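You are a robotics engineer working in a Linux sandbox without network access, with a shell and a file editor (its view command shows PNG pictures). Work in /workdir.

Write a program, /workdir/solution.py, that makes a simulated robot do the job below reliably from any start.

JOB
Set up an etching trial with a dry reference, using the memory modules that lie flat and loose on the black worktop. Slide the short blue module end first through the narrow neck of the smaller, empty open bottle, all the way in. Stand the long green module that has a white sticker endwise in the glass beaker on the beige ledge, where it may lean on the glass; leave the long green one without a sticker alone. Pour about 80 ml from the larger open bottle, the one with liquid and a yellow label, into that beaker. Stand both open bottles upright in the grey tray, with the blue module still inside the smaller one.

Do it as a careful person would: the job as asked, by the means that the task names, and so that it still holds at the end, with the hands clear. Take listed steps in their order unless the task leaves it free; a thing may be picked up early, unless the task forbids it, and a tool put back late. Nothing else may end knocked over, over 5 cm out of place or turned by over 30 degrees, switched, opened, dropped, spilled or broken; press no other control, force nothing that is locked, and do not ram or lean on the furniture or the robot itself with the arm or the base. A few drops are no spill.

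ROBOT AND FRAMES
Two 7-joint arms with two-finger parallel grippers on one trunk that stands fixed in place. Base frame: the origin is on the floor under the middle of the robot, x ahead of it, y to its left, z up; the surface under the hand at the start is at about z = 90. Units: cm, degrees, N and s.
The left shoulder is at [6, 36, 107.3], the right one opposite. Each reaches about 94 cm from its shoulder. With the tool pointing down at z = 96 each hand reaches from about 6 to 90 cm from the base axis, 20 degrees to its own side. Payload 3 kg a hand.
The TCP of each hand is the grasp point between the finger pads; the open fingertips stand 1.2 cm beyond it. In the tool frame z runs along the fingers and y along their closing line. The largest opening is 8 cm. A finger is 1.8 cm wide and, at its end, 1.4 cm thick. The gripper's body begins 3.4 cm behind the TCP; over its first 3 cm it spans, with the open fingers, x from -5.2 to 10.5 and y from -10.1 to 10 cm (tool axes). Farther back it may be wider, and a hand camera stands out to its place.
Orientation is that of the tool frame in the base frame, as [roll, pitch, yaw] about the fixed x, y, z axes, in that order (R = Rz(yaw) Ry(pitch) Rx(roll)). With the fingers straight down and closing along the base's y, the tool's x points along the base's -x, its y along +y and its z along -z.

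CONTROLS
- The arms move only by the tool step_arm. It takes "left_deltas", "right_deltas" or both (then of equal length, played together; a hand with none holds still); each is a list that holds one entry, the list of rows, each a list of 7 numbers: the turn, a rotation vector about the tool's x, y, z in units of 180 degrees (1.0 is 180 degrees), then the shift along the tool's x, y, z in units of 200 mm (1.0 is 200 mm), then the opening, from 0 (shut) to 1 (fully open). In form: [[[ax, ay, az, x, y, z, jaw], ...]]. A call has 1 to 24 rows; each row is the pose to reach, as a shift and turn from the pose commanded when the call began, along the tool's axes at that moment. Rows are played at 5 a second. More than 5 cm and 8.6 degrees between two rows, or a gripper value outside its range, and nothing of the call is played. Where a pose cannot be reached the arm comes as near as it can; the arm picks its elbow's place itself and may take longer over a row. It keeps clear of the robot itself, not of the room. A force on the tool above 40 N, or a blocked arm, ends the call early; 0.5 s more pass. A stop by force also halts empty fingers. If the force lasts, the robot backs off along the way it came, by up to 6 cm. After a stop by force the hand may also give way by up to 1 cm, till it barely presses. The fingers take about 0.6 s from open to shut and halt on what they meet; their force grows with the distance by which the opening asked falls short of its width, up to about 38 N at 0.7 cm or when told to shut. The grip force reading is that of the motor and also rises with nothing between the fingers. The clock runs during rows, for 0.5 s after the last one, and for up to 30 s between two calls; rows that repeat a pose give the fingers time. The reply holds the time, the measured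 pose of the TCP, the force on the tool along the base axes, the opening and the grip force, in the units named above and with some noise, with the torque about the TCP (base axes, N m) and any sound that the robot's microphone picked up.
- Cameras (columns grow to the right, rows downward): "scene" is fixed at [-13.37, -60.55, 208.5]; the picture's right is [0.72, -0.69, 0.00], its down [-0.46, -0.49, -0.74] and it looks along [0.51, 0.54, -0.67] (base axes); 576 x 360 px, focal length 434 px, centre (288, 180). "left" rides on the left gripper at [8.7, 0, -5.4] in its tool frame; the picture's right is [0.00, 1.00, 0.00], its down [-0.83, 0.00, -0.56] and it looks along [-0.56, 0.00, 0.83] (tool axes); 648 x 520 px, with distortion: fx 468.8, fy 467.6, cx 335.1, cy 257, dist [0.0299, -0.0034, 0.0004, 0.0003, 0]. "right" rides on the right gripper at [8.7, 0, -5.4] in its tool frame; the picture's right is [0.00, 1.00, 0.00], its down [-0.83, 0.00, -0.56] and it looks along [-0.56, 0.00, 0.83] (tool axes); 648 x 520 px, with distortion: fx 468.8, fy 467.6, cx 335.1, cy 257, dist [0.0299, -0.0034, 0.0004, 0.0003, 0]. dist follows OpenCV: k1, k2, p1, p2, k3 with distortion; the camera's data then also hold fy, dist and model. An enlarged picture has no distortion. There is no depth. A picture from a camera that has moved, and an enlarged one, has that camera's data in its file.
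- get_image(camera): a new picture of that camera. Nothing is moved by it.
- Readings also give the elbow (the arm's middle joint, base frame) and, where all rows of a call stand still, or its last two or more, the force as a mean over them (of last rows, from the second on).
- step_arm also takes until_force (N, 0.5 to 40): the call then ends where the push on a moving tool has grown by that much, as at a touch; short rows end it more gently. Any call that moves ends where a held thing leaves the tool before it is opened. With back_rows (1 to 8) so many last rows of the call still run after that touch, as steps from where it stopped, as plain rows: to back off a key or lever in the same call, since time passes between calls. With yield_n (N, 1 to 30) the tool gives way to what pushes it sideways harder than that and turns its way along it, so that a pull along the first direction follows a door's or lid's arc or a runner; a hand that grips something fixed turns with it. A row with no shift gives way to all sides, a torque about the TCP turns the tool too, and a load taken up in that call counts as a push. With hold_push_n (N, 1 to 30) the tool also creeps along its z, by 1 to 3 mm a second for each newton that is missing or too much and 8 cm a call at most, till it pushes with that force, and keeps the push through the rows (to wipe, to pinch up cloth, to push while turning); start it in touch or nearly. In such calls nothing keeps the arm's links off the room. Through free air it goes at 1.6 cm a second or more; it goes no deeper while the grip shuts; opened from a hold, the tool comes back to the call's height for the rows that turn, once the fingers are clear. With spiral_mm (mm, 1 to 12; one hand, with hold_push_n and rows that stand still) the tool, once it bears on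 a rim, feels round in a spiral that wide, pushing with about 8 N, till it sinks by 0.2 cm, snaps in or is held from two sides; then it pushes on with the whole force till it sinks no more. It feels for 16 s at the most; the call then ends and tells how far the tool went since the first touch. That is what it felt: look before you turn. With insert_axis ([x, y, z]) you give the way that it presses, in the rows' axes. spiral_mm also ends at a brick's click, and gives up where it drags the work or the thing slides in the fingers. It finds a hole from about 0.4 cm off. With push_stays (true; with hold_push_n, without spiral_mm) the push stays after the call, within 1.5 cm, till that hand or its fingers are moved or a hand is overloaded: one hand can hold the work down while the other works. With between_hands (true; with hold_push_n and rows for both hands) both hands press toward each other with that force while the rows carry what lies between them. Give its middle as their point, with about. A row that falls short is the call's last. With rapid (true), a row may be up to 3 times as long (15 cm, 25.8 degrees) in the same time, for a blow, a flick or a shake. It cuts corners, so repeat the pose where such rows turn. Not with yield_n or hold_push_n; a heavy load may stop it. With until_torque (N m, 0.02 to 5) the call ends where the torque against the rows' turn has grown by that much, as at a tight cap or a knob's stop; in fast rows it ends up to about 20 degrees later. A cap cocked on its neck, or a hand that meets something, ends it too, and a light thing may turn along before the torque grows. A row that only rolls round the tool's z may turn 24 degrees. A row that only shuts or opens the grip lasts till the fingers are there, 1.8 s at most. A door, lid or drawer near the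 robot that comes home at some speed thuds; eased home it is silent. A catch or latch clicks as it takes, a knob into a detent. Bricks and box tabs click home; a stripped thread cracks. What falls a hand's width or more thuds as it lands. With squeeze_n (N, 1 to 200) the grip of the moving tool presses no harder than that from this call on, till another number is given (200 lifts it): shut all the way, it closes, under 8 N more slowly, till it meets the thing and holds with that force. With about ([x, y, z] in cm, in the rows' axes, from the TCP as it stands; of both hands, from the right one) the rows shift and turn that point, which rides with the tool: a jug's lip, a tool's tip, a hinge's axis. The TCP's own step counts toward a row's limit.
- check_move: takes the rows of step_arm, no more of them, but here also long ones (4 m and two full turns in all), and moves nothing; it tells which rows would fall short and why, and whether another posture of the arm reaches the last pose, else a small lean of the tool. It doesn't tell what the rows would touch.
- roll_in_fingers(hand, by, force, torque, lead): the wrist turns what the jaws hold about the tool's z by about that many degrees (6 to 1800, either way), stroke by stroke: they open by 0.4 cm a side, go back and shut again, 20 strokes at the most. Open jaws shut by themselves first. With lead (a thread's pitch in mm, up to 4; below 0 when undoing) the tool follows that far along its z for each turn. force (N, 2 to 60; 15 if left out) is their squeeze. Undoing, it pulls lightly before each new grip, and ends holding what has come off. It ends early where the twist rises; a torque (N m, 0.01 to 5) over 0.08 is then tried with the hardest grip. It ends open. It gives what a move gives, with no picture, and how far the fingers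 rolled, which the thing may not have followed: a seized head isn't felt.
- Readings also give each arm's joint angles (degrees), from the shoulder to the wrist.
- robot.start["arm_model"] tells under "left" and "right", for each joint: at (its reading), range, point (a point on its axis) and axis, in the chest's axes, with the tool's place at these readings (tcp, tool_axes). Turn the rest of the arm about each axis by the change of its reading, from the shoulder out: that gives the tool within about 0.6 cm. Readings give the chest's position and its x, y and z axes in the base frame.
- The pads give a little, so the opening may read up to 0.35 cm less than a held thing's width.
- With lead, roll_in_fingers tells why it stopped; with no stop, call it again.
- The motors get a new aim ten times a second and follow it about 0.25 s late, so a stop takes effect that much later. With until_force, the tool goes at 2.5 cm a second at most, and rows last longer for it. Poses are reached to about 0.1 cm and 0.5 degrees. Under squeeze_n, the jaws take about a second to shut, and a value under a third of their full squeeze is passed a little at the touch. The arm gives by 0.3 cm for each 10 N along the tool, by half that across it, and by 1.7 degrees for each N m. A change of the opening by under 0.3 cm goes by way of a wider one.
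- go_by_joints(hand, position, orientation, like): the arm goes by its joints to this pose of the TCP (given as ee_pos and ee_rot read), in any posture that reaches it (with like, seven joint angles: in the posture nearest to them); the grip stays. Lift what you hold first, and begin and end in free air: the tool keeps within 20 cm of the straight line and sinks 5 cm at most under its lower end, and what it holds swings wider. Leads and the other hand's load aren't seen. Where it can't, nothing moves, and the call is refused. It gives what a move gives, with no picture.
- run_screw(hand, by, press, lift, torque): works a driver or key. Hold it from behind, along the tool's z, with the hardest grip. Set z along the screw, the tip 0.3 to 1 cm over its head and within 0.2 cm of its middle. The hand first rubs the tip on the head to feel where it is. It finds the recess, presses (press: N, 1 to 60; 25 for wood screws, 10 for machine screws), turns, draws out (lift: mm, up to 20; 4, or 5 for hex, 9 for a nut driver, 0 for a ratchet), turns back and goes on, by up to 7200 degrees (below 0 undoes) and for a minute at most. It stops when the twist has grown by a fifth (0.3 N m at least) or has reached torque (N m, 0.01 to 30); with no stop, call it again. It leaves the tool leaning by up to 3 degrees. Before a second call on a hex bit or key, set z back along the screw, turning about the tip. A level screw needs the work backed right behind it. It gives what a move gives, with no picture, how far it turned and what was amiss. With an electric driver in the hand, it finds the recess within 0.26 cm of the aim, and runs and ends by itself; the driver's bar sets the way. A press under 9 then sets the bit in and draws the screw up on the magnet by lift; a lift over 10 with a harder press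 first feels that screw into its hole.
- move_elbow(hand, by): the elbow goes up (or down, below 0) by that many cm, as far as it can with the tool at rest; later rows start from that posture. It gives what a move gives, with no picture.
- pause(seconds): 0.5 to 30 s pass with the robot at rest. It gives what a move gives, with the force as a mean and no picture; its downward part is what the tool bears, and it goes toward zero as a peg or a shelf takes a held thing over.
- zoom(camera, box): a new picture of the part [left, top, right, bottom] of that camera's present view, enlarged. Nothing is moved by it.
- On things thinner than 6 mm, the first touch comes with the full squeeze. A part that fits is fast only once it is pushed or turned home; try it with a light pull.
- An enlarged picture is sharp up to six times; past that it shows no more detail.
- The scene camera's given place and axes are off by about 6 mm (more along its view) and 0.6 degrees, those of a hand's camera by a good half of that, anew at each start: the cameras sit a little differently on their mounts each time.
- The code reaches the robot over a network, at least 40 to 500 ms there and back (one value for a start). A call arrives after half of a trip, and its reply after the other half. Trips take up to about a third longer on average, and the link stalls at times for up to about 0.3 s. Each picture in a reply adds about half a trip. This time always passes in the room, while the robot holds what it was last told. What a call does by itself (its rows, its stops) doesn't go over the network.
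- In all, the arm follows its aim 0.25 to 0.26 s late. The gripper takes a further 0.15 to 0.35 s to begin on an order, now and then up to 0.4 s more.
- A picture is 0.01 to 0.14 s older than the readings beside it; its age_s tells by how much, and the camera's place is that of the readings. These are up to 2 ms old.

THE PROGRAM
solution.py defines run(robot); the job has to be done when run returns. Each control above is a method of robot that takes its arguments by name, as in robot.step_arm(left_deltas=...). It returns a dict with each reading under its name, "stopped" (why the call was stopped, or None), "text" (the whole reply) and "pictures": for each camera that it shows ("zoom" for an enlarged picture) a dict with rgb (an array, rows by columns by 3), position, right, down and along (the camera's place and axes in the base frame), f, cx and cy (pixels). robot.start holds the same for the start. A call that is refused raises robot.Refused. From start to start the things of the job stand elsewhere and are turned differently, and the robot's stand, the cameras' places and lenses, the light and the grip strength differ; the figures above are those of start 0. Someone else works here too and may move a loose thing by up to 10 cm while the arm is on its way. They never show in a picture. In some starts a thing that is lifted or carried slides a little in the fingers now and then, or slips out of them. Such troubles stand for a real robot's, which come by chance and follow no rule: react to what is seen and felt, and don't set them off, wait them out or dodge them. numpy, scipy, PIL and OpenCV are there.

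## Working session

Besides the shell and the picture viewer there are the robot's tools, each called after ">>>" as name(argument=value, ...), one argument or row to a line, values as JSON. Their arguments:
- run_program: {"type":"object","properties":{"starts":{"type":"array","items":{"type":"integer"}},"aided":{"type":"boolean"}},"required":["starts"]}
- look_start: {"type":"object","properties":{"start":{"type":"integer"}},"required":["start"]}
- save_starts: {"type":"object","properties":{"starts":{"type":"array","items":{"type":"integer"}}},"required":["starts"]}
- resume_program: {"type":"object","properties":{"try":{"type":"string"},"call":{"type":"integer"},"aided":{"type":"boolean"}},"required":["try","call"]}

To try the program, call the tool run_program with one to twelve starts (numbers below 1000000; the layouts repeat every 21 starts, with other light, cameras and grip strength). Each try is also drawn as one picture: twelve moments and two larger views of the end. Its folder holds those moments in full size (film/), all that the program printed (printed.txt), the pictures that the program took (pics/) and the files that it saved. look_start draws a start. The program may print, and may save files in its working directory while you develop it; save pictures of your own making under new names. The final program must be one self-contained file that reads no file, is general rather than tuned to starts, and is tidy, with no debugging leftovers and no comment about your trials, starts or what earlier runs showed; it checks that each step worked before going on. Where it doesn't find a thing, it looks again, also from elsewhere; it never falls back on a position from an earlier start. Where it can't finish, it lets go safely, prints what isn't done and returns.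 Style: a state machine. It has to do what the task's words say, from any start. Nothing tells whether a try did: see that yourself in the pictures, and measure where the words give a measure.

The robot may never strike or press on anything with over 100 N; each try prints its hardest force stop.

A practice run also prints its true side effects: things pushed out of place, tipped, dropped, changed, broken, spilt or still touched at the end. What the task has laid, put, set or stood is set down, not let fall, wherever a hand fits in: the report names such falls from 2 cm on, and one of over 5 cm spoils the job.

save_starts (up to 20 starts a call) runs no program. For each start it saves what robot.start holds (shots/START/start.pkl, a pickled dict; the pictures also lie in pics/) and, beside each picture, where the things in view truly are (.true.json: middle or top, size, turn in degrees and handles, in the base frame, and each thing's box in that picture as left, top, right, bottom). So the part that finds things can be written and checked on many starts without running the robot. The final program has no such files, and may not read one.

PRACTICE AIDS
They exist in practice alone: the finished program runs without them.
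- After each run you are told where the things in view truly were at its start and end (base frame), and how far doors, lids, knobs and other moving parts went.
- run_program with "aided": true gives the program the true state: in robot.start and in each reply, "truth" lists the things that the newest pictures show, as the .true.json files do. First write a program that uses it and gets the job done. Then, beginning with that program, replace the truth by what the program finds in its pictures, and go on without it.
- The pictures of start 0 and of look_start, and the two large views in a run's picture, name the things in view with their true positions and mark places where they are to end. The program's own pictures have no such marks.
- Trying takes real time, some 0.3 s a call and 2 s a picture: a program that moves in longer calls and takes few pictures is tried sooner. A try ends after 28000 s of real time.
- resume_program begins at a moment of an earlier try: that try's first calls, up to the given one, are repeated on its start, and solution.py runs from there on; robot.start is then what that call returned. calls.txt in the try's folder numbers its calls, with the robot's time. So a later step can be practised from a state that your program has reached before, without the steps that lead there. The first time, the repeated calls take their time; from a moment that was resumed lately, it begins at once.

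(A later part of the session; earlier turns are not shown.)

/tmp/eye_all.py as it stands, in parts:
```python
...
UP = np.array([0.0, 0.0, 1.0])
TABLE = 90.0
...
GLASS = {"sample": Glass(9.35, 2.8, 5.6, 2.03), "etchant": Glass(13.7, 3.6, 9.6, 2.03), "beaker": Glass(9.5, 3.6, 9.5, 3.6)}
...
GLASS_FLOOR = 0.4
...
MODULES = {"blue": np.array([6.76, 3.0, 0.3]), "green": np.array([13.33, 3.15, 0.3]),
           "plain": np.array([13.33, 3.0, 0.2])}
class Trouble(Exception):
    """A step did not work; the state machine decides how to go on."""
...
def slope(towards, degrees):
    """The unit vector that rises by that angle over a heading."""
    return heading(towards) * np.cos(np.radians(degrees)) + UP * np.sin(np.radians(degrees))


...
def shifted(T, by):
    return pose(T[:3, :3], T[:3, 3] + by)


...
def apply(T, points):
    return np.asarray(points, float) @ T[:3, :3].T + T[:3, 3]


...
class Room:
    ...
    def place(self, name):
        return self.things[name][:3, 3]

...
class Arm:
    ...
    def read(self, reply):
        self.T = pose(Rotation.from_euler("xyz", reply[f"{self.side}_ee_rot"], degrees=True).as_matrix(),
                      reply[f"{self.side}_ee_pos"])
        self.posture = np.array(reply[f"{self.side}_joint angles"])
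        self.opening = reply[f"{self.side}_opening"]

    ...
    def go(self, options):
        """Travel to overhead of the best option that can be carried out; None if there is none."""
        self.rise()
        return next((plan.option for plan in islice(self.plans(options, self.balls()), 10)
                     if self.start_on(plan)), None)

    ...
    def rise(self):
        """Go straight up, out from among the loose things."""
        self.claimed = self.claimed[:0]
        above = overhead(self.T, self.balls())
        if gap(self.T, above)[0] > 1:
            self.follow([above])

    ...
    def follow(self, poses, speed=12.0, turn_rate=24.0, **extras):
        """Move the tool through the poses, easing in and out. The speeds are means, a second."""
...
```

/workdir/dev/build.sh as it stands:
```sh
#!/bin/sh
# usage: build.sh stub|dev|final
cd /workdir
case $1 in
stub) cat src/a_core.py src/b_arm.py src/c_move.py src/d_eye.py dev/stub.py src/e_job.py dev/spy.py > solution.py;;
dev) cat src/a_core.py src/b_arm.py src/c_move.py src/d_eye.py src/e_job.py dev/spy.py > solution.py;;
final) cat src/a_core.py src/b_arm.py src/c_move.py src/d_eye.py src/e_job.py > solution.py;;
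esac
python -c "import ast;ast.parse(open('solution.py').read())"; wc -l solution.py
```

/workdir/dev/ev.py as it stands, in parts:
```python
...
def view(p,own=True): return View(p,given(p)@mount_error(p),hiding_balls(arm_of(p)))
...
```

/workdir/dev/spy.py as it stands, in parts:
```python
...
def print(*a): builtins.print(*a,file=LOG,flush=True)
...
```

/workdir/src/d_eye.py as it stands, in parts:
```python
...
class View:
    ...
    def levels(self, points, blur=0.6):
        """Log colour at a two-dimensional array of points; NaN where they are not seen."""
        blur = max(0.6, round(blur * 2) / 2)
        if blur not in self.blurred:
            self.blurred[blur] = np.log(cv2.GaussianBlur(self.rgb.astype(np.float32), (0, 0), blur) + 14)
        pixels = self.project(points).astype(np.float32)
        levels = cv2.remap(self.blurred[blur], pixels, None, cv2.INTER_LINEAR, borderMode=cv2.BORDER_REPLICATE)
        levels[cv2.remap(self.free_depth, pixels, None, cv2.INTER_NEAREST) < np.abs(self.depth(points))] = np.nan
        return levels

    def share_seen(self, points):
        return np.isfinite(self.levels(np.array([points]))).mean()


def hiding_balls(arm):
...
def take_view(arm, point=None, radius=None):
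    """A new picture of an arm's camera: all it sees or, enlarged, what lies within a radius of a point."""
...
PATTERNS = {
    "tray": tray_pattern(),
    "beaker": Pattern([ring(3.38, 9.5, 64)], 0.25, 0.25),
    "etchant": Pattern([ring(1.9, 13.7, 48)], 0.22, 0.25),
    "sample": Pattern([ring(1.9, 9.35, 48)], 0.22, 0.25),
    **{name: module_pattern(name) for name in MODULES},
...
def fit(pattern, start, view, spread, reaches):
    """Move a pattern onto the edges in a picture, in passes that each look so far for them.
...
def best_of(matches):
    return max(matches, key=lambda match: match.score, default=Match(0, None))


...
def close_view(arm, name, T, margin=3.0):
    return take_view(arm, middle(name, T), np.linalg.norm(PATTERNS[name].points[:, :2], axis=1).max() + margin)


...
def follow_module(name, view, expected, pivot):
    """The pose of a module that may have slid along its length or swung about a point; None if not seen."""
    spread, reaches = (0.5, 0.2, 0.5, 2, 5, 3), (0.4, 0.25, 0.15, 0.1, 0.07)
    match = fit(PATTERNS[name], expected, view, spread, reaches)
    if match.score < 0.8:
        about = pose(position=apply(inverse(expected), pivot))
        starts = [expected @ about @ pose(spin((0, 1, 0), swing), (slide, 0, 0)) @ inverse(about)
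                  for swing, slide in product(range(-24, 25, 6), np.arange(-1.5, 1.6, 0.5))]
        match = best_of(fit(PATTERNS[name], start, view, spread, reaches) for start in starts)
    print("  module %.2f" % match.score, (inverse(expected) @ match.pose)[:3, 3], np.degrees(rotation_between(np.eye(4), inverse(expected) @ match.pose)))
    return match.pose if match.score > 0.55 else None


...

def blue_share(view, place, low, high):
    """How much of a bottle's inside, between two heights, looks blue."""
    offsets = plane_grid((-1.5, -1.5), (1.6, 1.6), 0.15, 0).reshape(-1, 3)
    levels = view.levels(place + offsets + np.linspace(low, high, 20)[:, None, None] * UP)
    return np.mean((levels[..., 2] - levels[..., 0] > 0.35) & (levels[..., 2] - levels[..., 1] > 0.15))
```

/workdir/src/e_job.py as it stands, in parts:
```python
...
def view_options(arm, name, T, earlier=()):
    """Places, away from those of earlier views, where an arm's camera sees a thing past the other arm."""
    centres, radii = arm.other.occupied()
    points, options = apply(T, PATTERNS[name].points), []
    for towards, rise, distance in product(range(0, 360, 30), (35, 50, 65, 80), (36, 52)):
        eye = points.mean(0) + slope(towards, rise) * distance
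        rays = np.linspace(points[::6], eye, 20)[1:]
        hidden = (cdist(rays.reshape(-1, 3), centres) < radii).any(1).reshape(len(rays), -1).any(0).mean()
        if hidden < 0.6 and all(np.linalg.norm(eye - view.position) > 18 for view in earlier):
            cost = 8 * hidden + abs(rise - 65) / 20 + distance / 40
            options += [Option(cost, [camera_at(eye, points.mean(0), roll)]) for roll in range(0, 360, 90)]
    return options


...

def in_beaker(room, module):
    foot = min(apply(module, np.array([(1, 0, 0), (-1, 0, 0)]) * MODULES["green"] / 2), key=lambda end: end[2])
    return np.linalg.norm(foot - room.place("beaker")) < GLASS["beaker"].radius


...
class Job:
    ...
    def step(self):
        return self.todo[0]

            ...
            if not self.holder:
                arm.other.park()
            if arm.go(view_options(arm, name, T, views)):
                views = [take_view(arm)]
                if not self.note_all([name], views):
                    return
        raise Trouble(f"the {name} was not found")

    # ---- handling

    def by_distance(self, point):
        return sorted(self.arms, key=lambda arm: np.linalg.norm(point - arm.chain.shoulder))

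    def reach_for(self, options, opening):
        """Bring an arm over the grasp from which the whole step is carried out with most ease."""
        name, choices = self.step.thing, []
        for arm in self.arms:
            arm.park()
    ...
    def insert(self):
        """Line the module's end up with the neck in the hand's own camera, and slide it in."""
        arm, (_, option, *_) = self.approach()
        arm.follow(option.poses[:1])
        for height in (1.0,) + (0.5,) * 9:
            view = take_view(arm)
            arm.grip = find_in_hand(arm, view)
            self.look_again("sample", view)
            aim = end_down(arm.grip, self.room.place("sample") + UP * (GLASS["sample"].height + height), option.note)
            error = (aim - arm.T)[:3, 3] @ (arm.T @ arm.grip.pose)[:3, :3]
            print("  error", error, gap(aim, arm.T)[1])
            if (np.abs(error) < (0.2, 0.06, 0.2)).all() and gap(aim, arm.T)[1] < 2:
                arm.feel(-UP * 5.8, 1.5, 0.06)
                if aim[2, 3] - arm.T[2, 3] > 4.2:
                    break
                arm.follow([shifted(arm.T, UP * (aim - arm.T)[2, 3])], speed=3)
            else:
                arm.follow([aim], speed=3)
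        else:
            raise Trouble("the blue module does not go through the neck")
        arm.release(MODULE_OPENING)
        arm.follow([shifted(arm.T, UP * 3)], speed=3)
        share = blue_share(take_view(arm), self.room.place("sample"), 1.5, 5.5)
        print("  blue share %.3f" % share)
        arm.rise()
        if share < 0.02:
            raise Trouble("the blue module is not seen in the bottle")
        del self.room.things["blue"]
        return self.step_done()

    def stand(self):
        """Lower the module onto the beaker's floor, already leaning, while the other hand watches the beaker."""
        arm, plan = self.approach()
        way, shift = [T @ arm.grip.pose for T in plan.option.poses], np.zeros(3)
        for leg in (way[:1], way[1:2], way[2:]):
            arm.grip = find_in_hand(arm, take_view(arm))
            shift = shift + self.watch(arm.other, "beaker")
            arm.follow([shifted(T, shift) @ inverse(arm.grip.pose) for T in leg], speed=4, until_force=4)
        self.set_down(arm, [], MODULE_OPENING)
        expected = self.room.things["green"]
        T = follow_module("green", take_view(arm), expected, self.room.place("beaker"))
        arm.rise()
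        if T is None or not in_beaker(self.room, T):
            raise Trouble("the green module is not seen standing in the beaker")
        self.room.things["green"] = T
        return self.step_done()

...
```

```bash
cd /workdir; python - <<'E'
import re
f='src/d_eye.py'; s=open(f).read()
s=s.replace("if match.score < 0.8:\n        about","if match.score < 0.9:\n        about")
s=s.replace("""        match = best_of(fit(PATTERNS[name], start, view, spread, reaches) for start in starts)
    print("  module""","""        match = best_of(fit(PATTERNS[name], start, view, spread, reaches) for start in starts)
    print("  module""")
i=s.index("\n\ndef blue_share"); s=s[:i]
s=s.replace("""    def share_seen(self, points):
        return np.isfinite(self.levels(np.array([points]))).mean()

""","").replace("        return levels\n\n\ndef hiding","        return levels\n\n\ndef hiding")
open(f,'w').write(s)
f='src/e_job.py'; s=open(f).read()
s=s.replace("""        if hidden < 0.6 and all(np.linalg.norm(eye - view.position) > 18 for view in earlier):""",
"""        if (hidden < 0.6 and slope(towards, rise) @ T[:3, 2] > 0.5
                and all(np.linalg.norm(eye - view.position) > 18 for view in earlier)):""")
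s=s.replace('''def in_beaker(room, module):
    foot = min(apply(module, np.array([(1, 0, 0), (-1, 0, 0)]) * MODULES["green"] / 2), key=lambda end: end[2])
    return np.linalg.norm(foot - room.place("beaker")) < GLASS["beaker"].radius
''','''def foot_of(name, module):
    """The middle of a module's lower end."""
    return min(apply(module, np.array([(1, 0, 0), (-1, 0, 0)]) * MODULES[name] / 2), key=lambda end: end[2])


def stands_in(room, name, module, glass):
    """Whether a module has its lower end on the floor of a glass."""
    foot = foot_of(name, module) - room.place(glass)
    return np.linalg.norm(foot[:2]) < GLASS[glass].radius and foot[2] < 2
''')
s=s.replace('''        arm.follow([shifted(arm.T, UP * 3)], speed=3)
        share = blue_share(take_view(arm), self.room.place("sample"), 1.5, 5.5)
        print("  blue share %.3f" % share)
        arm.rise()
        if share < 0.02:
            raise Trouble("the blue module is not seen in the bottle")
        del self.room.things["blue"]
''','''        arm.follow([shifted(arm.T, UP * 3)], speed=3)
        self.see_standing(arm)
        del self.room.things["blue"]
''')
s=s.replace('''        expected = self.room.things["green"]
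        T = follow_module("green", take_view(arm), expected, self.room.place("beaker"))
        arm.rise()
        if T is None or not in_beaker(self.room, T):
            raise Trouble("the green module is not seen standing in the beaker")
        self.room.things["green"] = T
''','''        self.see_standing(arm)
''')
s=s.replace('''    # ---- handling
''','''    def see_standing(self, arm):
        """See that the module just let go stands in its glass, from other places if need be."""
        name, glass = self.step.thing, self.step.target
        foot = foot_of(name, self.room.things[name])
        expected = shifted(self.room.things[name], UP * (TABLE + GLASS_FLOOR - foot[2]))
        views = [take_view(arm)]
        arm.rise()
        while True:
            T = follow_module(name, views[-1], expected, foot_of(name, expected))
            if T is not None and stands_in(self.room, name, T, glass):
                self.room.things[name] = T
                return
            if len(views) == 4 or not arm.go(view_options(arm, name, expected, views)):
                raise Trouble(f"the {name} module is not seen standing in the {glass}")
            views.append(close_view(arm, name, expected))

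    # ---- handling
''')
open(f,'w').write(s)
E
tail -12 src/d_eye.py; grep -n "def hiding_balls" -B6 src/d_eye.py; dev/build.sh dev
```

```text
        match = best_of(fit(PATTERNS[name], start, view, spread, reaches) for start in starts)
    print("  module %.2f" % match.score, (inverse(expected) @ match.pose)[:3, 3], np.degrees(rotation_between(np.eye(4), inverse(expected) @ match.pose)))
    return match.pose if match.score > 0.55 else None


def find_in_hand(arm, view):
    """The grip on a module as the hand's camera shows it."""
    arm.check_grip()
    T = follow_module(arm.grip.name, view, arm.T @ arm.grip.pose, arm.T[:3, 3])
    if T is None:
        raise Trouble(f"the {arm.grip.name} module is not seen in the fingers")
    return Grip(arm.grip.name, inverse(arm.T) @ T)
42-        pixels = self.project(points).astype(np.float32)
43-        levels = cv2.remap(self.blurred[blur], pixels, None, cv2.INTER_LINEAR, borderMode=cv2.BORDER_REPLICATE)
44-        levels[cv2.remap(self.free_depth, pixels, None, cv2.INTER_NEAREST) < np.abs(self.depth(points))] = np.nan
45-        return levels
46-
47-
48:def hiding_balls(arm):
1630 solution.py
```

>>> run_program(
  starts=[105,106,108,110],
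  aided=true,
)

```text
start 105: the program ran to its end; ended at 716 s after 315 calls; force stops 0; side effects: none; picture: runs/015_start105/film.png
truly, at the start (base frame, cm): laptop memory module middle [68.6, -5.7, 90.5], turned 72.0 degrees; column stand middle [98.9, 21.9, 118.0], turned -90.0 degrees; memory module middle [70.1, -4.0, 90.2], turned -99.0 degrees; beaker top [58.4, 2.9, 90.4], turned -142.0 degrees; etchant bottle middle [48.7, 22.3, 96.8], turned 178.0 degrees; lab beaker middle [58.5, 3.0, 94.7], turned -142.0 degrees; laptop tray middle [39.4, -18.2, 91.6], turned 82.0 degrees; sample bottle middle [60.2, -25.4, 94.7], turned -2.0 degrees; bluish PTFE tubing middle [81.9, 26.5, 105.7]; luer collar middle [84.6, 24.6, 108.0], turned -150.0 degrees; luer socket middle [85.1, 23.7, 108.1], turned -150.0 degrees; white vent plug middle [80.8, 19.8, 103.4], turned -90.0 degrees; bluish PTFE tubing middle [82.9, 16.7, 105.7]; thin PTFE tubing middle [89.6, 16.3, 116.0]; white vent plug middle [80.0, 25.0, 101.4], turned -90.0 degrees; luer socket middle [84.5, 14.4, 107.0], turned -145.0 degrees
truly, at the end (base frame, cm): laptop memory module middle [60.4, -25.5, 93.8], turned 97.0 degrees; sample bottle top [60.2, -25.4, 90.4], turned -2.0 degrees; column stand middle [98.9, 21.9, 118.0], turned -90.0 degrees; memory module middle [59.2, 2.8, 96.3], turned -12.0 degrees; etchant bottle middle [40.0, -14.7, 97.2], turned 95.0 degrees; lab beaker middle [58.5, 3.0, 94.7], turned -142.0 degrees; laptop tray middle [39.4, -18.2, 91.6], turned 82.0 degrees; sample bottle middle [60.2, -25.4, 94.7], turned -2.0 degrees; pump cord middle [77.8, -27.2, 91.8]; memory module middle [73.3, -1.3, 90.1], turned -99.0 degrees; white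 tube clamp middle [84.8, -6.9, 98.8], turned to -0.0 degrees (shut 0.0, open 60.0); sample bottle cap middle [90.0, -30.0, 91.2], turned -90.0 degrees; pump speed dial middle [89.1, -10.5, 108.0], turned to 129.6 degrees (shut 0.0, open 270.0); thin PTFE tubing middle [78.2, 7.3, 97.2]; etchant bottle cap middle [98.0, -25.0, 91.2], turned -90.0 degrees; peristaltic pump middle [94.2, -6.1, 102.5], turned -86.0 degrees
truly, parts that move: pump speed dial turns from 0 (shut) to 270 (open) degrees: 129.6 at the start, 129.6 to 129.6 on the way, 129.6 at the end; white tube clamp turns from 0 (shut) to 60 (open) degrees: -0 at the start, -0 to -0 on the way, -0 at the end; pump rotor turns from 0 (shut) to 360 (open) degrees: -0 at the start, -0 to -0 on the way, -0 at the end; tube clamp catch slides from 0 (shut) to 5 (open) mm: -0 at the start, -0 to -0 on the way, -0 at the end; pump power switch turns from -14 (shut) to 14 (open) degrees: 14 at the start, 14 to 14 on the way, 14 at the end

start 106: the program ran to its end; ended at 262 s after 145 calls; force stops 0; side effects: laptop memory is still touched; picture: runs/015_start106/film.png
truly, at the start (base frame, cm): laptop memory module middle [58.6, -10.7, 90.5], turned 72.0 degrees; sample bottle top [35.1, -22.0, 90.4], turned 43.0 degrees; column stand middle [88.9, 16.9, 118.0], turned -90.0 degrees; memory module middle [60.1, -9.0, 90.2], turned -99.0 degrees; etchant bottle middle [31.7, 20.1, 96.8], turned -165.0 degrees; lab beaker middle [44.8, 19.0, 94.7], turned -91.0 degrees; laptop tray middle [27.8, 0.8, 91.6], turned 89.0 degrees; sample bottle middle [35.1, -22.0, 94.7], turned 43.0 degrees; bluish PTFE tubing middle [71.9, 21.5, 105.7]; luer collar middle [74.6, 19.6,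 108.0], turned -150.0 degrees; luer socket middle [75.1, 18.7, 108.1], turned -150.0 degrees; thin PTFE tubing middle [79.6, 11.3, 116.0]; thin PTFE tubing middle [83.8, 17.0, 117.0]; white vent plug middle [70.0, 20.0, 101.4], turned -90.0 degrees; white vent plug middle [70.8, 14.8, 103.4], turned -90.0 degrees; bluish PTFE tubing middle [75.6, 16.7, 104.7]
truly, at the end (base frame, cm): laptop memory module middle [6.8, 11.2, 109.1], turned -125.0 degrees; column stand middle [88.9, 16.9, 118.0], turned -90.0 degrees; memory module middle [59.7, -8.7, 90.1], turned -100.0 degrees; laptop tray middle [27.8, 0.8, 91.6], turned 89.0 degrees; sample bottle middle [35.1, -22.0, 94.7], turned 43.0 degrees
truly, parts that move: white tube clamp turns from 0 (shut) to 60 (open) degrees: -0 at the start, -0 to -0 on the way, -0 at the end; pump rotor turns from 0 (shut) to 360 (open) degrees: -0 at the start, -0 to -0 on the way, -0 at the end; tube clamp catch slides from 0 (shut) to 5 (open) mm: -0 at the start, -0 to -0 on the way, -0 at the end

start 108: the program ran to its end; ended at 504 s after 216 calls; force stops 0; side effects: none; picture: runs/015_start108/film.png
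truly, at the start (base frame, cm): laptop memory module middle [58.6, -5.7, 90.5], turned 72.0 degrees; sample bottle top [42.4, -27.1, 90.4], turned 135.0 degrees; column stand middle [88.9, 21.9, 118.0], turned -90.0 degrees; memory module middle [60.1, -4.0, 90.2], turned -99.0 degrees; etchant bottle middle [40.7, 20.9, 96.8], turned -13.0 degrees; lab beaker middle [42.1, -2.9, 94.7], turned 177.0 degrees; laptop tray middle [27.4, -6.9, 91.6], turned 87.0 degrees; sample bottle middle [42.4, -27.1, 94.7], turned 135.0 degrees; luer socket middle [72.1, 5.2, 114.5], turned -91.0 degrees; luer collar middle [72.1, 5.5, 113.6], turned -91.0 degrees; thick silicone tubing middle [72.7, 7.4, 108.7]; thin PTFE tubing middle [74.5, -1.9, 115.4]; luer collar middle [71.8, 5.9, 105.6], turned -84.0 degrees; luer socket middle [74.5, 14.4, 107.0], turned -145.0 degrees; luer collar middle [75.4, 11.1, 107.8], turned -145.0 degrees; luer socket middle [71.3, 5.7, 104.8], turned -84.0 degrees
truly, at the end (base frame, cm): sample bottle top [42.4, -27.1, 90.4], turned 135.0 degrees; column stand middle [88.9, 21.9, 118.0], turned -90.0 degrees; memory module middle [42.7, -3.2, 96.3], turned -28.0 degrees; etchant bottle middle [40.7, 20.9, 96.8], turned -13.0 degrees; lab beaker middle [42.1, -2.9, 94.7], turned 177.0 degrees; laptop tray middle [27.4, -6.9, 91.6], turned 87.0 degrees; sample bottle middle [42.4, -27.1, 94.7], turned 135.0 degrees; pump plug middle [45.7, -47.7, 107.0], turned -90.0 degrees
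truly, parts that move: pump speed dial turns from 0 (shut) to 270 (open) degrees: 129.6 at the start, 129.6 to 129.6 on the way, 129.6 at the end; pump power switch turns from -14 (shut) to 14 (open) degrees: 14 at the start, 14 to 14 on the way, 14 at the end; white tube clamp turns from 0 (shut) to 60 (open) degrees: -0 at the start, -0 to -0 on the way, -0 at the end; tube clamp catch slides from 0 (shut) to 5 (open) mm: -0 at the start, -0 to -0 on the way, -0 at the end; pump rotor turns from 0 (shut) to 360 (open) degrees: -0 at the start, -0 to -0 on the way, -0 at the end; max key slides from 0 (shut) to 2 (open) mm: -0 at the start, -0 to -0 on the way, -0 at the end; zero key slides from 0 (shut) to 2 (open) mm: -0 at the start, -0 to -0 on the way, -0 at the end

start 110: the program ran to its end; ended at 536 s after 191 calls; force stops 0; side effects: none; picture: runs/015_start110/film.png
truly, at the start (base frame, cm): laptop memory module middle [63.6, -0.7, 90.5], turned 72.0 degrees; sample bottle top [37.8, -15.8, 90.4], turned -35.0 degrees; column stand middle [93.9, 26.9, 118.0], turned -90.0 degrees; memory module middle [65.1, 1.0, 90.2], turned -99.0 degrees; beaker top [49.9, 7.6, 90.4], turned -131.0 degrees; etchant bottle middle [39.5, 36.6, 96.8], turned -114.0 degrees; lab beaker middle [50.0, 7.7, 94.7], turned -131.0 degrees; laptop tray middle [35.2, 15.9, 91.6], turned -85.0 degrees; sample bottle middle [37.8, -15.8, 94.7], turned -35.0 degrees; pump plug middle [50.7, -42.7, 107.0], turned -90.0 degrees; bluish PTFE tubing middle [76.9, 31.5, 105.7]; white vent plug middle [75.0, 30.0, 101.4], turned -90.0 degrees; white vent plug middle [75.8, 24.8, 103.4], turned -90.0 degrees; memory module middle [68.8, 29.1, 93.3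], turned -116.0 degrees; bluish PTFE tubing middle [77.9, 21.7, 105.7]; memory module middle [67.9, 32.2, 91.9], turned -116.0 degrees
truly, at the end (base frame, cm): laptop memory module middle [35.2, 11.1, 94.2], turned -140.0 degrees; sample bottle top [35.4, 11.1, 90.8], turned -35.0 degrees; column stand middle [93.9, 26.9, 118.0], turned -90.0 degrees; memory module middle [50.6, 7.4, 96.2], turned -11.0 degrees; etchant bottle middle [35.0, 19.7, 97.2], turned -99.0 degrees; lab beaker middle [50.0, 7.7, 94.7], turned -131.0 degrees; laptop tray middle [35.2, 15.9, 91.6], turned -86.0 degrees; sample bottle middle [35.4, 11.1, 95.1], turned -35.0 degrees; thin PTFE tubing middle [84.6, 21.3, 116.0]; luer collar middle [80.4, 16.2, 107.8], turned -145.0 degrees; blue ported cap middle [76.6, 24.2, 97.6], turned -90.0 degrees; pump plug middle [50.7, -42.7, 107.0], turned -90.0 degrees; thin PTFE tubing middle [88.8, 27.1, 117.0]; blue ported cap middle [76.3, 30.0, 96.6], turned -90.0 degrees; memory module middle [68.8, 29.1, 93.3], turned -116.0 degrees
truly, parts that move: white tube clamp turns from 0 (shut) to 60 (open) degrees: -0 at the start, -0 to -0 on the way, -0 at the end; pump speed dial turns from 0 (shut) to 270 (open) degrees: 129.6 at the start, 129.6 to 129.6 on the way, 129.6 at the end; tube clamp catch slides from 0 (shut) to 5 (open) mm: -0 at the start, -0 to -0 on the way, -0 at the end; pump rotor turns from 0 (shut) to 360 (open) degrees: -0 at the start, -0 to -0 on the way, -0 at the end
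```

```bash
cd /workdir; for s in 105 106 108 110; do echo "#### $s"; grep -v -E '^  [0-9]+ ' runs/015_start$s/log.txt | cut -c1-150 | grep -v '^  still' | head -150; done
```

```text
#### 105
== orient real 0
== survey real 9
  find tray 0.72 0.99 [ 39.82 -18.4 ]
  find beaker 0.60 0.83 [58.54  2.72]
  find etchant 0.70 1.00 [48.62 22.24]
  find sample 0.38 0.62 [ 59.98 -25.28]
  find blue 0.78 1.00 [68.4 -5.8]
  find plain 0.65 0.27 [40.5 -9.4]
  find plain 0.63 0.15 [64.08 -8.5 ]
  find plain 0.62 0.15 [ 64.08 -16.06]
  find plain 0.62 0.15 [64.08 -9.76]
== pick_module real 79
  near blue 0.92 [0.22 0.2  0.06]
  near blue 0.96 [-0.03 -0.04  0.1 ]
  module 0.97 [0.09 0.24 0.1 ] [-1.22 -3.39  4.6 ]
== insert real 124
  module 0.98 [-0.04 -0.01 -0.01] [-0.27  0.55 -0.09]
  near sample 0.56 [-0.24  0.27 -0.02]
  error [1.58 0.22 0.41] 0.8790272176122769
  module 0.98 [ 0.   -0.03  0.03] [-0.08  0.19 -0.03]
  near sample 0.78 [ 0.   -0.03  0.  ]
  error [ 0.46  0.13 -0.08] 0.5886349822585145
  module 0.97 [ 0.03  0.02 -0.01] [ 0.08 -0.4   0.09]
  near sample 0.68 [-0.    0.03  0.01]
  error [ 0.01 -0.12  0.03] 0.565278872565553
  module 0.99 [-0.   -0.03 -0.01] [ 0.3   0.75 -0.25]
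  near sample 0.69 [ 0.02  0.   -0.01]
  error [-0.04 -0.05 -0.1 ] 0.8480017385276283
  module 0.82 [ 0.   -0.26 -0.41] [ -0.34 -18.69  -1.85]
Done: the blue module into the small bottle.
== survey real 199
  find sample 0.35 0.67 [ 59.82 -25.28]
  find green 0.69 0.98 [69.84 -3.82]
  find plain 0.75 0.95 [73.08 -1.3 ]
== pick_module real 240
  near green 0.88 [-0.19  0.23  0.01]
  near green 0.94 [-0.06  0.01 -0.05]
  module 0.95 [0.01 0.04 0.05] [-1.84 -0.59 -0.09]
== stand real 282
  module 0.98 [ 0.04  0.01 -0.19] [0.43 2.11 0.11]
  near beaker 0.54 [-0.2   0.43  0.05]
  module 0.96 [ 0.42 -0.03  0.04] [-0.01 -0.4  -0.08]
  near beaker 0.63 [-0.05  0.06  0.05]
  module 0.92 [-0.01  0.01 -0.01] [-0.37 -0.42 -0.07]
  near beaker 0.64 [-0.03  0.05  0.05]
  module 0.97 [0.46 0.23 0.29] [-1.93 -7.98  1.14]
Done: the green module into the beaker.
== survey real 347
== pick_bottle real 367
PICK_BOTTLE: go_by_joints was refused: it found no way there; nothing moved
== recover real 403
== survey real 403
== pick_bottle real 413
  near etchant 0.94 [0.16 0.06 0.05]
  near etchant 0.98 [ 0.07  0.01 -0.04]
== pour real 475
  near beaker 0.64 [0.25 0.15 0.03]
  near beaker 0.64 [0.   0.02 0.03]
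  near beaker 0.63 [0.03 0.02 0.02]
  near beaker 0.67 [0.01 0.03 0.05]
At 87.0 degrees 64 ml have been poured.
At 88.8 degrees 70 ml have been poured.
At 89.9 degrees 80 ml have been poured.
Done: 80 ml into the beaker.
== stow real 997
  near tray 0.88 [-0.02  0.18  0.08]
  near tray 0.87 [-0.    0.02 -0.05]
  near tray 0.90 [-0.17  0.08 -0.04]
  near etchant 0.53 [ 1.97 -0.6  -0.02]
STOW: the etchant has been moved
== recover real 1090
== survey real 1090
  find etchant 0.38 0.89 [ 39.02 -22.08]
  find sample 0.35 0.63 [ 59.66 -25.12]
== pick_bottle real 1119
  near etchant 0.63 [-0.21  0.07  0.09]
  near etchant 0.33 [-0.35  0.22 -0.05]
PICK_BOTTLE: the etchant is not where it was
== recover real 1150
== survey real 1150
  find sample 0.35 0.63 [ 59.66 -25.12]
== pick_bottle real 1168
  near etchant 0.76 [ 0.   -0.01  0.11]
  near etchant 0.53 [0.05 0.02 0.08]
== stow real 1216
  near tray 0.89 [-0.13 -0.21 -0.01]
  near tray 0.83 [ 0.3  -0.18 -0.04]
  near etchant 0.74 [-0.23 -0.48 -0.02]
Done: the large bottle into the tray.
== survey real 1259
== pick_bottle real 1274
  near sample 0.56 [-0.33  0.06  0.  ]
  near sample 0.33 [-0.    0.01 -0.03]
PICK_BOTTLE: the sample is not where it was
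== recover real 1325
== survey real 1327
== pick_bottle real 1342
  near sample 0.52 [ 0.01  0.   -0.  ]
  near sample 0.36 [-0.62 -3.07  0.02]
PICK_BOTTLE: the sample is not where it was
== recover real 1384
== survey real 1386
  find sample 0.35 0.66 [ 59.98 -25.28]
== pick_bottle real 1406
  near sample 0.56 [-0.32  0.02 -0.  ]
  near sample 0.32 [ 0.    0.02 -0.02]
PICK_BOTTLE: the sample is not where it was
== recover real 1451
== survey real 1453
  find sample 0.35 0.64 [ 59.66 -25.12]
== pick_bottle real 1471
  near sample 0.54 [-0.33  0.05 -0.01]
  near sample 0.33 [-0.    0.02 -0.02]
PICK_BOTTLE: the sample is not where it was
== recover real 1523
== survey real 1525
== pick_bottle real 1540
  near sample 0.52 [0.03 0.   0.01]
  near sample 0.36 [-0.7  -3.13  0.01]
PICK_BOTTLE: the sample is not where it was
== recover real 1587
== survey real 1589
  find sample 0.34 0.62 [ 59.82 -25.28]
== pick_bottle real 1606
  near sample 0.56 [-0.34  0.02 -0.  ]
  near sample 0.32 [ 0.    0.01 -0.03]
PICK_BOTTLE: the sample is not where it was
== give_up real 1642
Not done: the small bottle into the tray
END real 1642
#### 106
== orient real 0
== survey real 9
  POSTURE [  8.   1.  10.  77.  14. 133.  25.] [ -8.   1.  27.  77.  13. 133.  25.]
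  find tray 0.90 0.99 [27.76  0.89]
  find beaker 0.58 0.86 [44.72 18.81]
  find etchant 0.56 1.00 [31.76 20.09]
  find sample 0.41 0.98 [ 35.12 -21.83]
  find blue 0.77 1.00 [ 58.72 -10.31]
  find plain 0.62 0.25 [27.58 -8.51]
  find plain 0.60 0.17 [22.   22.45]
  find plain 0.60 0.17 [22.   21.01]
  find plain 0.60 0.14 [53.86 15.07]
== pick_module real 75
  near blue 0.92 [-0.   -0.4   0.08]
  near blue 0.96 [-0.12  0.04  0.05]
  module 0.97 [0.12 0.26 0.01] [-1.2  -2.87  3.6 ]
== insert real 145
INSERT: go_by_joints was refused: it found no way there; nothing moved
== recover real 158
== survey real 158
  find sample 0.20 0.40 [59.44 18.49]
  find plain 0.61 0.16 [22.   21.55]
  find plain 0.61 0.17 [22.   20.47]
  find plain 0.60 0.19 [22.   23.89]
  find plain 0.60 0.17 [22.   18.85]
== insert real 220
INSERT: go_by_joints was refused: it found no way there; nothing moved
== recover real 232
== survey real 232
  find sample 0.20 0.46 [58.32 14.97]
  find plain 0.60 0.14 [53.86 15.07]
  find plain 0.60 0.16 [22.   21.91]
  find plain 0.60 0.16 [22.   20.83]
  find plain 0.60 0.20 [22.   16.51]
== insert real 293
INSERT: go_by_joints was refused: it found no way there; nothing moved
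== recover real 306
== survey real 306
  POSTURE [  9.   1.   9.  77.  14. 134.  25.] [ -8.   1.  27.  77.  13. 133.  25.]
  find sample 0.20 0.44 [58.64 18.17]
  find sample 0.20 0.42 [62.   23.13]
  find sample 0.19 0.41 [56.88 15.29]
  find sample 0.19 0.37 [58.32 14.97]
  find plain 0.58 0.42 [54.58 34.87]
  find plain 0.56 0.51 [54.4  46.75]
  find plain 0.56 0.36 [54.4  29.29]
  find plain 0.55 0.37 [54.4  28.03]
== insert real 377
INSERT: go_by_joints was refused: it found no way there; nothing moved
== recover real 391
== survey real 391
  find plain 0.60 0.21 [22.   16.51]
  find plain 0.60 0.16 [22.   21.73]
  find plain 0.60 0.14 [53.86 15.07]
  find plain 0.60 0.21 [22.   18.13]
== insert real 451
INSERT: go_by_joints was refused: it found no way there; nothing moved
== recover real 466
== survey real 466
  find sample 0.28 0.41 [58.32 17.85]
  find sample 0.19 0.36 [59.28 12.73]
  find sample 0.19 0.45 [63.92 19.29]
  find sample 0.19 0.36 [60.24 12.41]
  find plain 0.58 0.41 [54.4  34.87]
  find plain 0.56 0.37 [54.4  29.29]
  find plain 0.56 0.37 [54.4  28.03]
  find plain 0.56 0.51 [54.4  46.03]
== insert real 529
INSERT: go_by_joints was refused: it found no way there; nothing moved
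== give_up real 543
Not done: the blue module into the small bottle; the green module into the beaker; 80 ml into the beaker; the large bottle into the tray; the small bo
END real 543
#### 108
== orient real 0
== survey real 9
  find tray 0.83 0.96 [27.42 -6.75]
  find beaker 0.59 0.90 [41.98 -2.75]
  find etchant 0.47 0.98 [40.7  20.93]
  find sample 0.41 0.96 [ 42.3  -26.91]
  find blue 0.66 0.97 [58.58 -5.49]
  find plain 0.65 0.35 [27.26  2.97]
  find plain 0.62 0.24 [53.72 20.25]
  find plain 0.61 0.24 [53.72 18.99]
  find plain 0.61 0.14 [53.72 21.69]
== pick_module real 74
  near blue 0.94 [-0.04 -0.34  0.03]
  near blue 0.96 [-0.03  0.07  0.07]
  module 0.93 [0.21 0.07 0.05] [-0.2  -2.69  2.05]
== insert real 136
  module 0.99 [ 0.1   0.02 -0.01] [-0.01  0.03  0.06]
  near sample 0.60 [ 0.06 -0.07 -0.04]
  error [ 1.4  -0.04 -0.13] 0.45143913514897666
  module 0.98 [-0.01 -0.03  0.04] [ 0.37  0.38 -0.17]
  near sample 0.62 [ 0.02 -0.03 -0.04]
  error [ 0.56 -0.07 -0.05] 0.5506688450316664
  module 0.98 [ 0.01  0.02 -0.02] [-0.54 -0.74 -0.04]
  near sample 0.62 [-0.02 -0.05  0.  ]
  error [0.06 0.04 0.07] 0.8516181022097535
  module 0.79 [-0.29 -0.17  0.13] [0.35 9.08 0.08]
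Done: the blue module into the small bottle.
== survey real 200
  find green 0.58 0.12 [ 21.5  -39.15]
  find green 0.58 0.32 [55.88  3.33]
  find green 0.56 0.18 [30.5   2.97]
  find green 0.53 0.25 [ 66.32 -39.87]
  find plain 0.64 0.32 [27.26  2.97]
  find plain 0.60 0.15 [53.9  -8.19]
  find plain 0.59 0.16 [ 53.9  -15.75]
  find plain 0.59 0.15 [ 53.9  -11.07]
  find green 0.67 0.97 [59.66 -3.51]
== pick_module real 278
  near green 0.89 [ 0.01 -0.09  0.09]
  near green 0.91 [ 0.03  0.02 -0.03]
  module 0.92 [ 0.04 -0.05  0.03] [-1.17 -0.53  0.11]
== stand real 339
  module 0.96 [-0.06 -0.03  0.  ] [-0.26  0.08 -0.15]
  near beaker 0.90 [ 0.37 -0.21  0.06]
  module 0.96 [0.02 0.   0.02] [-0.2  -0.04 -0.05]
  near beaker 0.88 [0.13 0.05 0.01]
  module 0.93 [-0.01 -0.   -0.04] [0.7  0.06 0.09]
  near beaker 0.86 [-0.08 -0.04  0.02]
  module 0.75 [0.12 0.05 1.22] [-0.1   6.59 -2.38]
Done: the green module into the beaker.
== survey real 405
== pick_bottle real 426
PICK_BOTTLE: there is no way to take the etchant
== recover real 462
== survey real 462
== pick_bottle real 497
PICK_BOTTLE: there is no way to take the etchant
== recover real 538
== survey real 538
== pick_bottle real 581
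PICK_BOTTLE: there is no way to take the etchant
== recover real 620
== survey real 620
== pick_bottle real 654
PICK_BOTTLE: there is no way to take the etchant
== recover real 685
== survey real 685
== pick_bottle real 718
PICK_BOTTLE: there is no way to take the etchant
== recover real 775
== survey real 775
  POSTURE [ 22.  -1.  -6.  80.  12. 134.  22.] [  4.  -1.  11.  80.  13. 133.  22.]
  POSTURE [ 21.  -1.  -6.  81.  12. 133.  22.] [  4.  -1.  11.  80.  13. 133.  22.]
  POSTURE [ 21.  -2.  -5.  81.  12. 133.  22.] [  4.  -1.  11.  80.  13. 133.  22.]
  POSTURE [ 28.  -0.   3.  85.  19. 142.  22.] [  8.  -0.  22.  85.  19. 142.  22.]
== pick_bottle real 841
PICK_BOTTLE: there is no way to take the etchant
== give_up real 891
Not done: 80 ml into the beaker; the large bottle into the tray; the small bottle into the tray
END real 891
#### 110
== orient real 0
== survey real 10
  find tray 0.74 0.90 [34.84 15.86]
  find beaker 0.59 0.91 [49.88  7.7 ]
  find etchant 0.67 0.91 [39.48 36.5 ]
  find sample 0.35 0.96 [ 37.88 -15.82]
  find blue 0.75 0.99 [63.72 -0.58]
  find plain 0.62 0.86 [68.4   3.56]
== pick_module real 71
  near blue 0.94 [-0.16 -0.21 -0.03]
  near blue 0.97 [-0.03  0.04  0.11]
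  module 0.96 [0.18 0.21 0.02] [ 0.38 -2.65  3.29]
== insert real 121
  module 0.99 [ 0.12 -0.02  0.06] [ 0.72  0.77 -0.3 ]
  near sample 0.66 [-0.06 -0.   -0.03]
  error [ 1.35  0.08 -0.17] 0.7866579741095647
  module 0.99 [-0.03  0.06 -0.01] [ 0.01 -0.25  0.07]
  near sample 0.60 [-0.04 -0.03  0.  ]
  error [ 0.62 -0.03  0.1 ] 0.12449044843471414
  module 0.99 [ 0.09 -0.03  0.02] [ 0.37  0.32 -0.06]
  near sample 0.69 [ 0.02  0.02 -0.03]
  error [-0.04 -0.01  0.02] 0.45603315389568594
  module 0.82 [ 0.61 -0.   -0.09] [ -0.11 -15.39  -0.97]
Done: the blue module into the small bottle.
== survey real 198
  find green 0.69 0.97 [64.62  1.22]
== pick_module real 226
  near green 0.89 [-0.15  0.02 -0.05]
  near green 0.93 [0.08 0.   0.02]
  module 0.92 [ 0.03 -0.06 -0.03] [-0.82 -0.45  0.44]
== stand real 287
  module 0.98 [0.   0.   0.03] [ 0.49 -0.11  0.02]
  near beaker 0.54 [-0.22  0.16  0.02]
  module 0.97 [ 0.02 -0.04 -0.  ] [-0.31  0.04 -0.03]
  near beaker 0.62 [-0.01  0.02  0.02]
  module 0.92 [-0.07 -0.01  0.  ] [ 0.28 -0.42 -0.02]
  near beaker 0.63 [-0.01  0.03  0.03]
  module 0.98 [0.46 0.14 0.13] [-1.84 -8.49  2.02]
Done: the green module into the beaker.
== survey real 356
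== pick_bottle real 380
  near etchant 0.95 [ 0.02 -0.   -0.  ]
  near etchant 1.00 [-0.03 -0.01 -0.07]
== pour real 483
  near beaker 0.69 [ 0.44 -0.78  0.03]
  near beaker 0.64 [ 0.01 -0.02  0.02]
  near beaker 0.71 [ 0.01 -0.04  0.04]
  near beaker 0.78 [-0.02 -0.05  0.06]
At 87.0 degrees 43 ml have been poured.
At 91.3 degrees 77 ml have been poured.
Done: 80 ml into the beaker.
== stow real 935
  near tray 0.95 [-0.16 -0.08 -0.01]
  near tray 0.87 [ 0.38  0.1  -0.2 ]
  near tray 0.96 [-0.3  -0.07  0.09]
  near etchant 0.64 [0.   0.12 0.01]
Done: the large bottle into the tray.
== survey real 1071
== pick_bottle real 1092
  near sample 0.90 [ 0.1  -0.16  0.07]
  near sample 0.78 [-0.02  0.    0.03]
== stow real 1152
  near tray 0.94 [-0.21 -0.17 -0.16]
  near tray 0.94 [-0.03 -0.   -0.08]
  near tray 0.92 [ 0.01 -0.   -0.03]
  near sample 0.66 [ 0.12 -0.14 -0.  ]
Done: the small bottle into the tray.
== check real 1222
The job is done.
END real 1244
```

```bash
cd /workdir; sed -n '/== pick_module/,/== survey/p' runs/015_start106/log.txt | cut -c1-210 | head -50; grep -n "go_by" runs/015_start106/calls.txt | sed -n 14,24p | cut -c1-400
```

```text
== pick_module real 75
  21 go_b l  t 34.5  [47.24, 55.46, 126.11] F [0.4, -0.6, -0.4] open 8.02 q [-4, -3, -22, 92, 3, 112, 8] 
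  22 go_b l  t 36.4  [33.02, 68.21, 127.33] F [0.0, 0.0, -0.4] open 8.02 q [0, -31, -36, 112, -18, 94, -33] 
  23 go_b r  t 39.6  [44.41, -29.95, 117.32] F [0.7, -0.6, -0.2] open 8.0 q [-2, -32, 6, 135, 9, 76, 27] 
  24 go_b r  t 41.6  [30.73, -31.16, 161.53] F [-0.2, 0.1, -0.4] open 8.0 q [12, -49, 2, 96, -6, 80, 42] 
  25 go_b r  t 43.6  [15.56, -71.18, 179.39] F [0.3, 0.1, -0.4] open 8.0 q [-3, -41, -30, 76, -16, 43, 50] 
  26 go_b r  t 45.6  [32.99, -68.13, 127.26] F [0.6, -0.2, 0.3] open 8.0 q [-40, -24, -8, 113, -3, 90, 88] 
  27 go_b r  t 53.0  [11.5, -67.21, 170.27] F [0.5, -0.3, 0.0] open 8.0 q [-12, -44, -31, 74, 7, 78, 92] 
  28 go_b r  t 54.8  [35.69, -39.34, 179.09] F [0.4, 0.7, -0.5] open 8.0 q [16, -31, -8, 68, -9, 64, 98] 
  29 go_b r  t 57.3  [25.31, -1.62, 181.76] F [0.3, 0.7, 0.4] open 8.0 q [45, -18, 14, 61, -25, 50, 104] 
  30 go_b r  t 58.9  [41.75, 18.63, 146.54] F [0.7, -0.2, 0.0] open 8.0 q [23, -3, 33, 84, 4, 48, 96] 
  31 go_b r  t 60.6  [46.53, 16.85, 116.65] F [0.0, 0.0, -0.6] open 8.0 q [-10, 13, 60, 106, 36, 47, 86] 
  32 go_b r  t 63.1  [57.71, -13.01, 107.29] F [-0.3, 0.9, 0.6] open 8.0 q [-39, -8, 55, 132, 69, 46, 77] 
  33 get_image right
  near blue 0.92 [-0.   -0.4   0.08]
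  34 step r  t 66.7  [57.82, -13.52, 94.73] F [0.1, 0.3, 0.4] open 4.59 q [-34, 14, 55, 134, 71, 25, 63] 
  35 get_image right
  near blue 0.96 [-0.12  0.04  0.05]
  36 step r  t 68.5  [57.61, -13.44, 92.43] F [-0.7, 0.8, 0.5] open 4.59 q [-35, 19, 57, 134, 72, 21, 59] 
  37 step r {'until_force': 2.0} t 72.2 STOP stopped in row 15 (right hand): the force on the tool changed by as much as was asked; the commanded pose now lies on the row's line, as far along as the tool got [5
  38 step r  t 74.0  [57.56, -13.5, 91.89] F [-0.2, 0.2, 1.7] open 2.89 q [-35, 20, 56, 134, 72, 21, 58] 
  39 step r  t 75.9  [57.51, -13.44, 93.87] F [0.4, -0.3, 0.1] open 2.89 q [-36, 16, 57, 134, 72, 24, 61] 
  40 get_image right
  module 0.97 [0.12 0.26 0.01] [-1.2  -2.87  3.6 ]
== insert real 145
  41 step r  t 78.7  [57.61, -13.42, 108.59] F [0.1, -0.6, 0.3] open 2.89 q [-39, -10, 53, 131, 69, 48, 79] 
  42 go_b r  t 81.7  [34.84, 9.86, 108.97] F [-0.2, -0.8, -0.1] open 2.89 q [-28, -7, 72, 122, 50, 70, 39] 
  43 go_b r  t 83.5  [8.68, 12.91, 111.38] F [-1.5, 0.6, -0.6] open 2.89 q [-13, -2, 87, 113, 30, 90, -1] 
INSERT: go_by_joints was refused: it found no way there; nothing moved
== recover real 158
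== survey real 158
29:29 57.3 s go_by_joints
30:30 58.9 s go_by_joints
31:31 60.6 s go_by_joints
32:32 63.1 s go_by_joints
42:42 81.7 s go_by_joints
43:43 83.5 s go_by_joints
44:44 85.8 s go_by_joints
45:45 87.4 s go_by_joints
46:46 89.4 s go_by_joints
53:53 102.5 s go_by_joints
54:54 104.7 s go_by_joints
```

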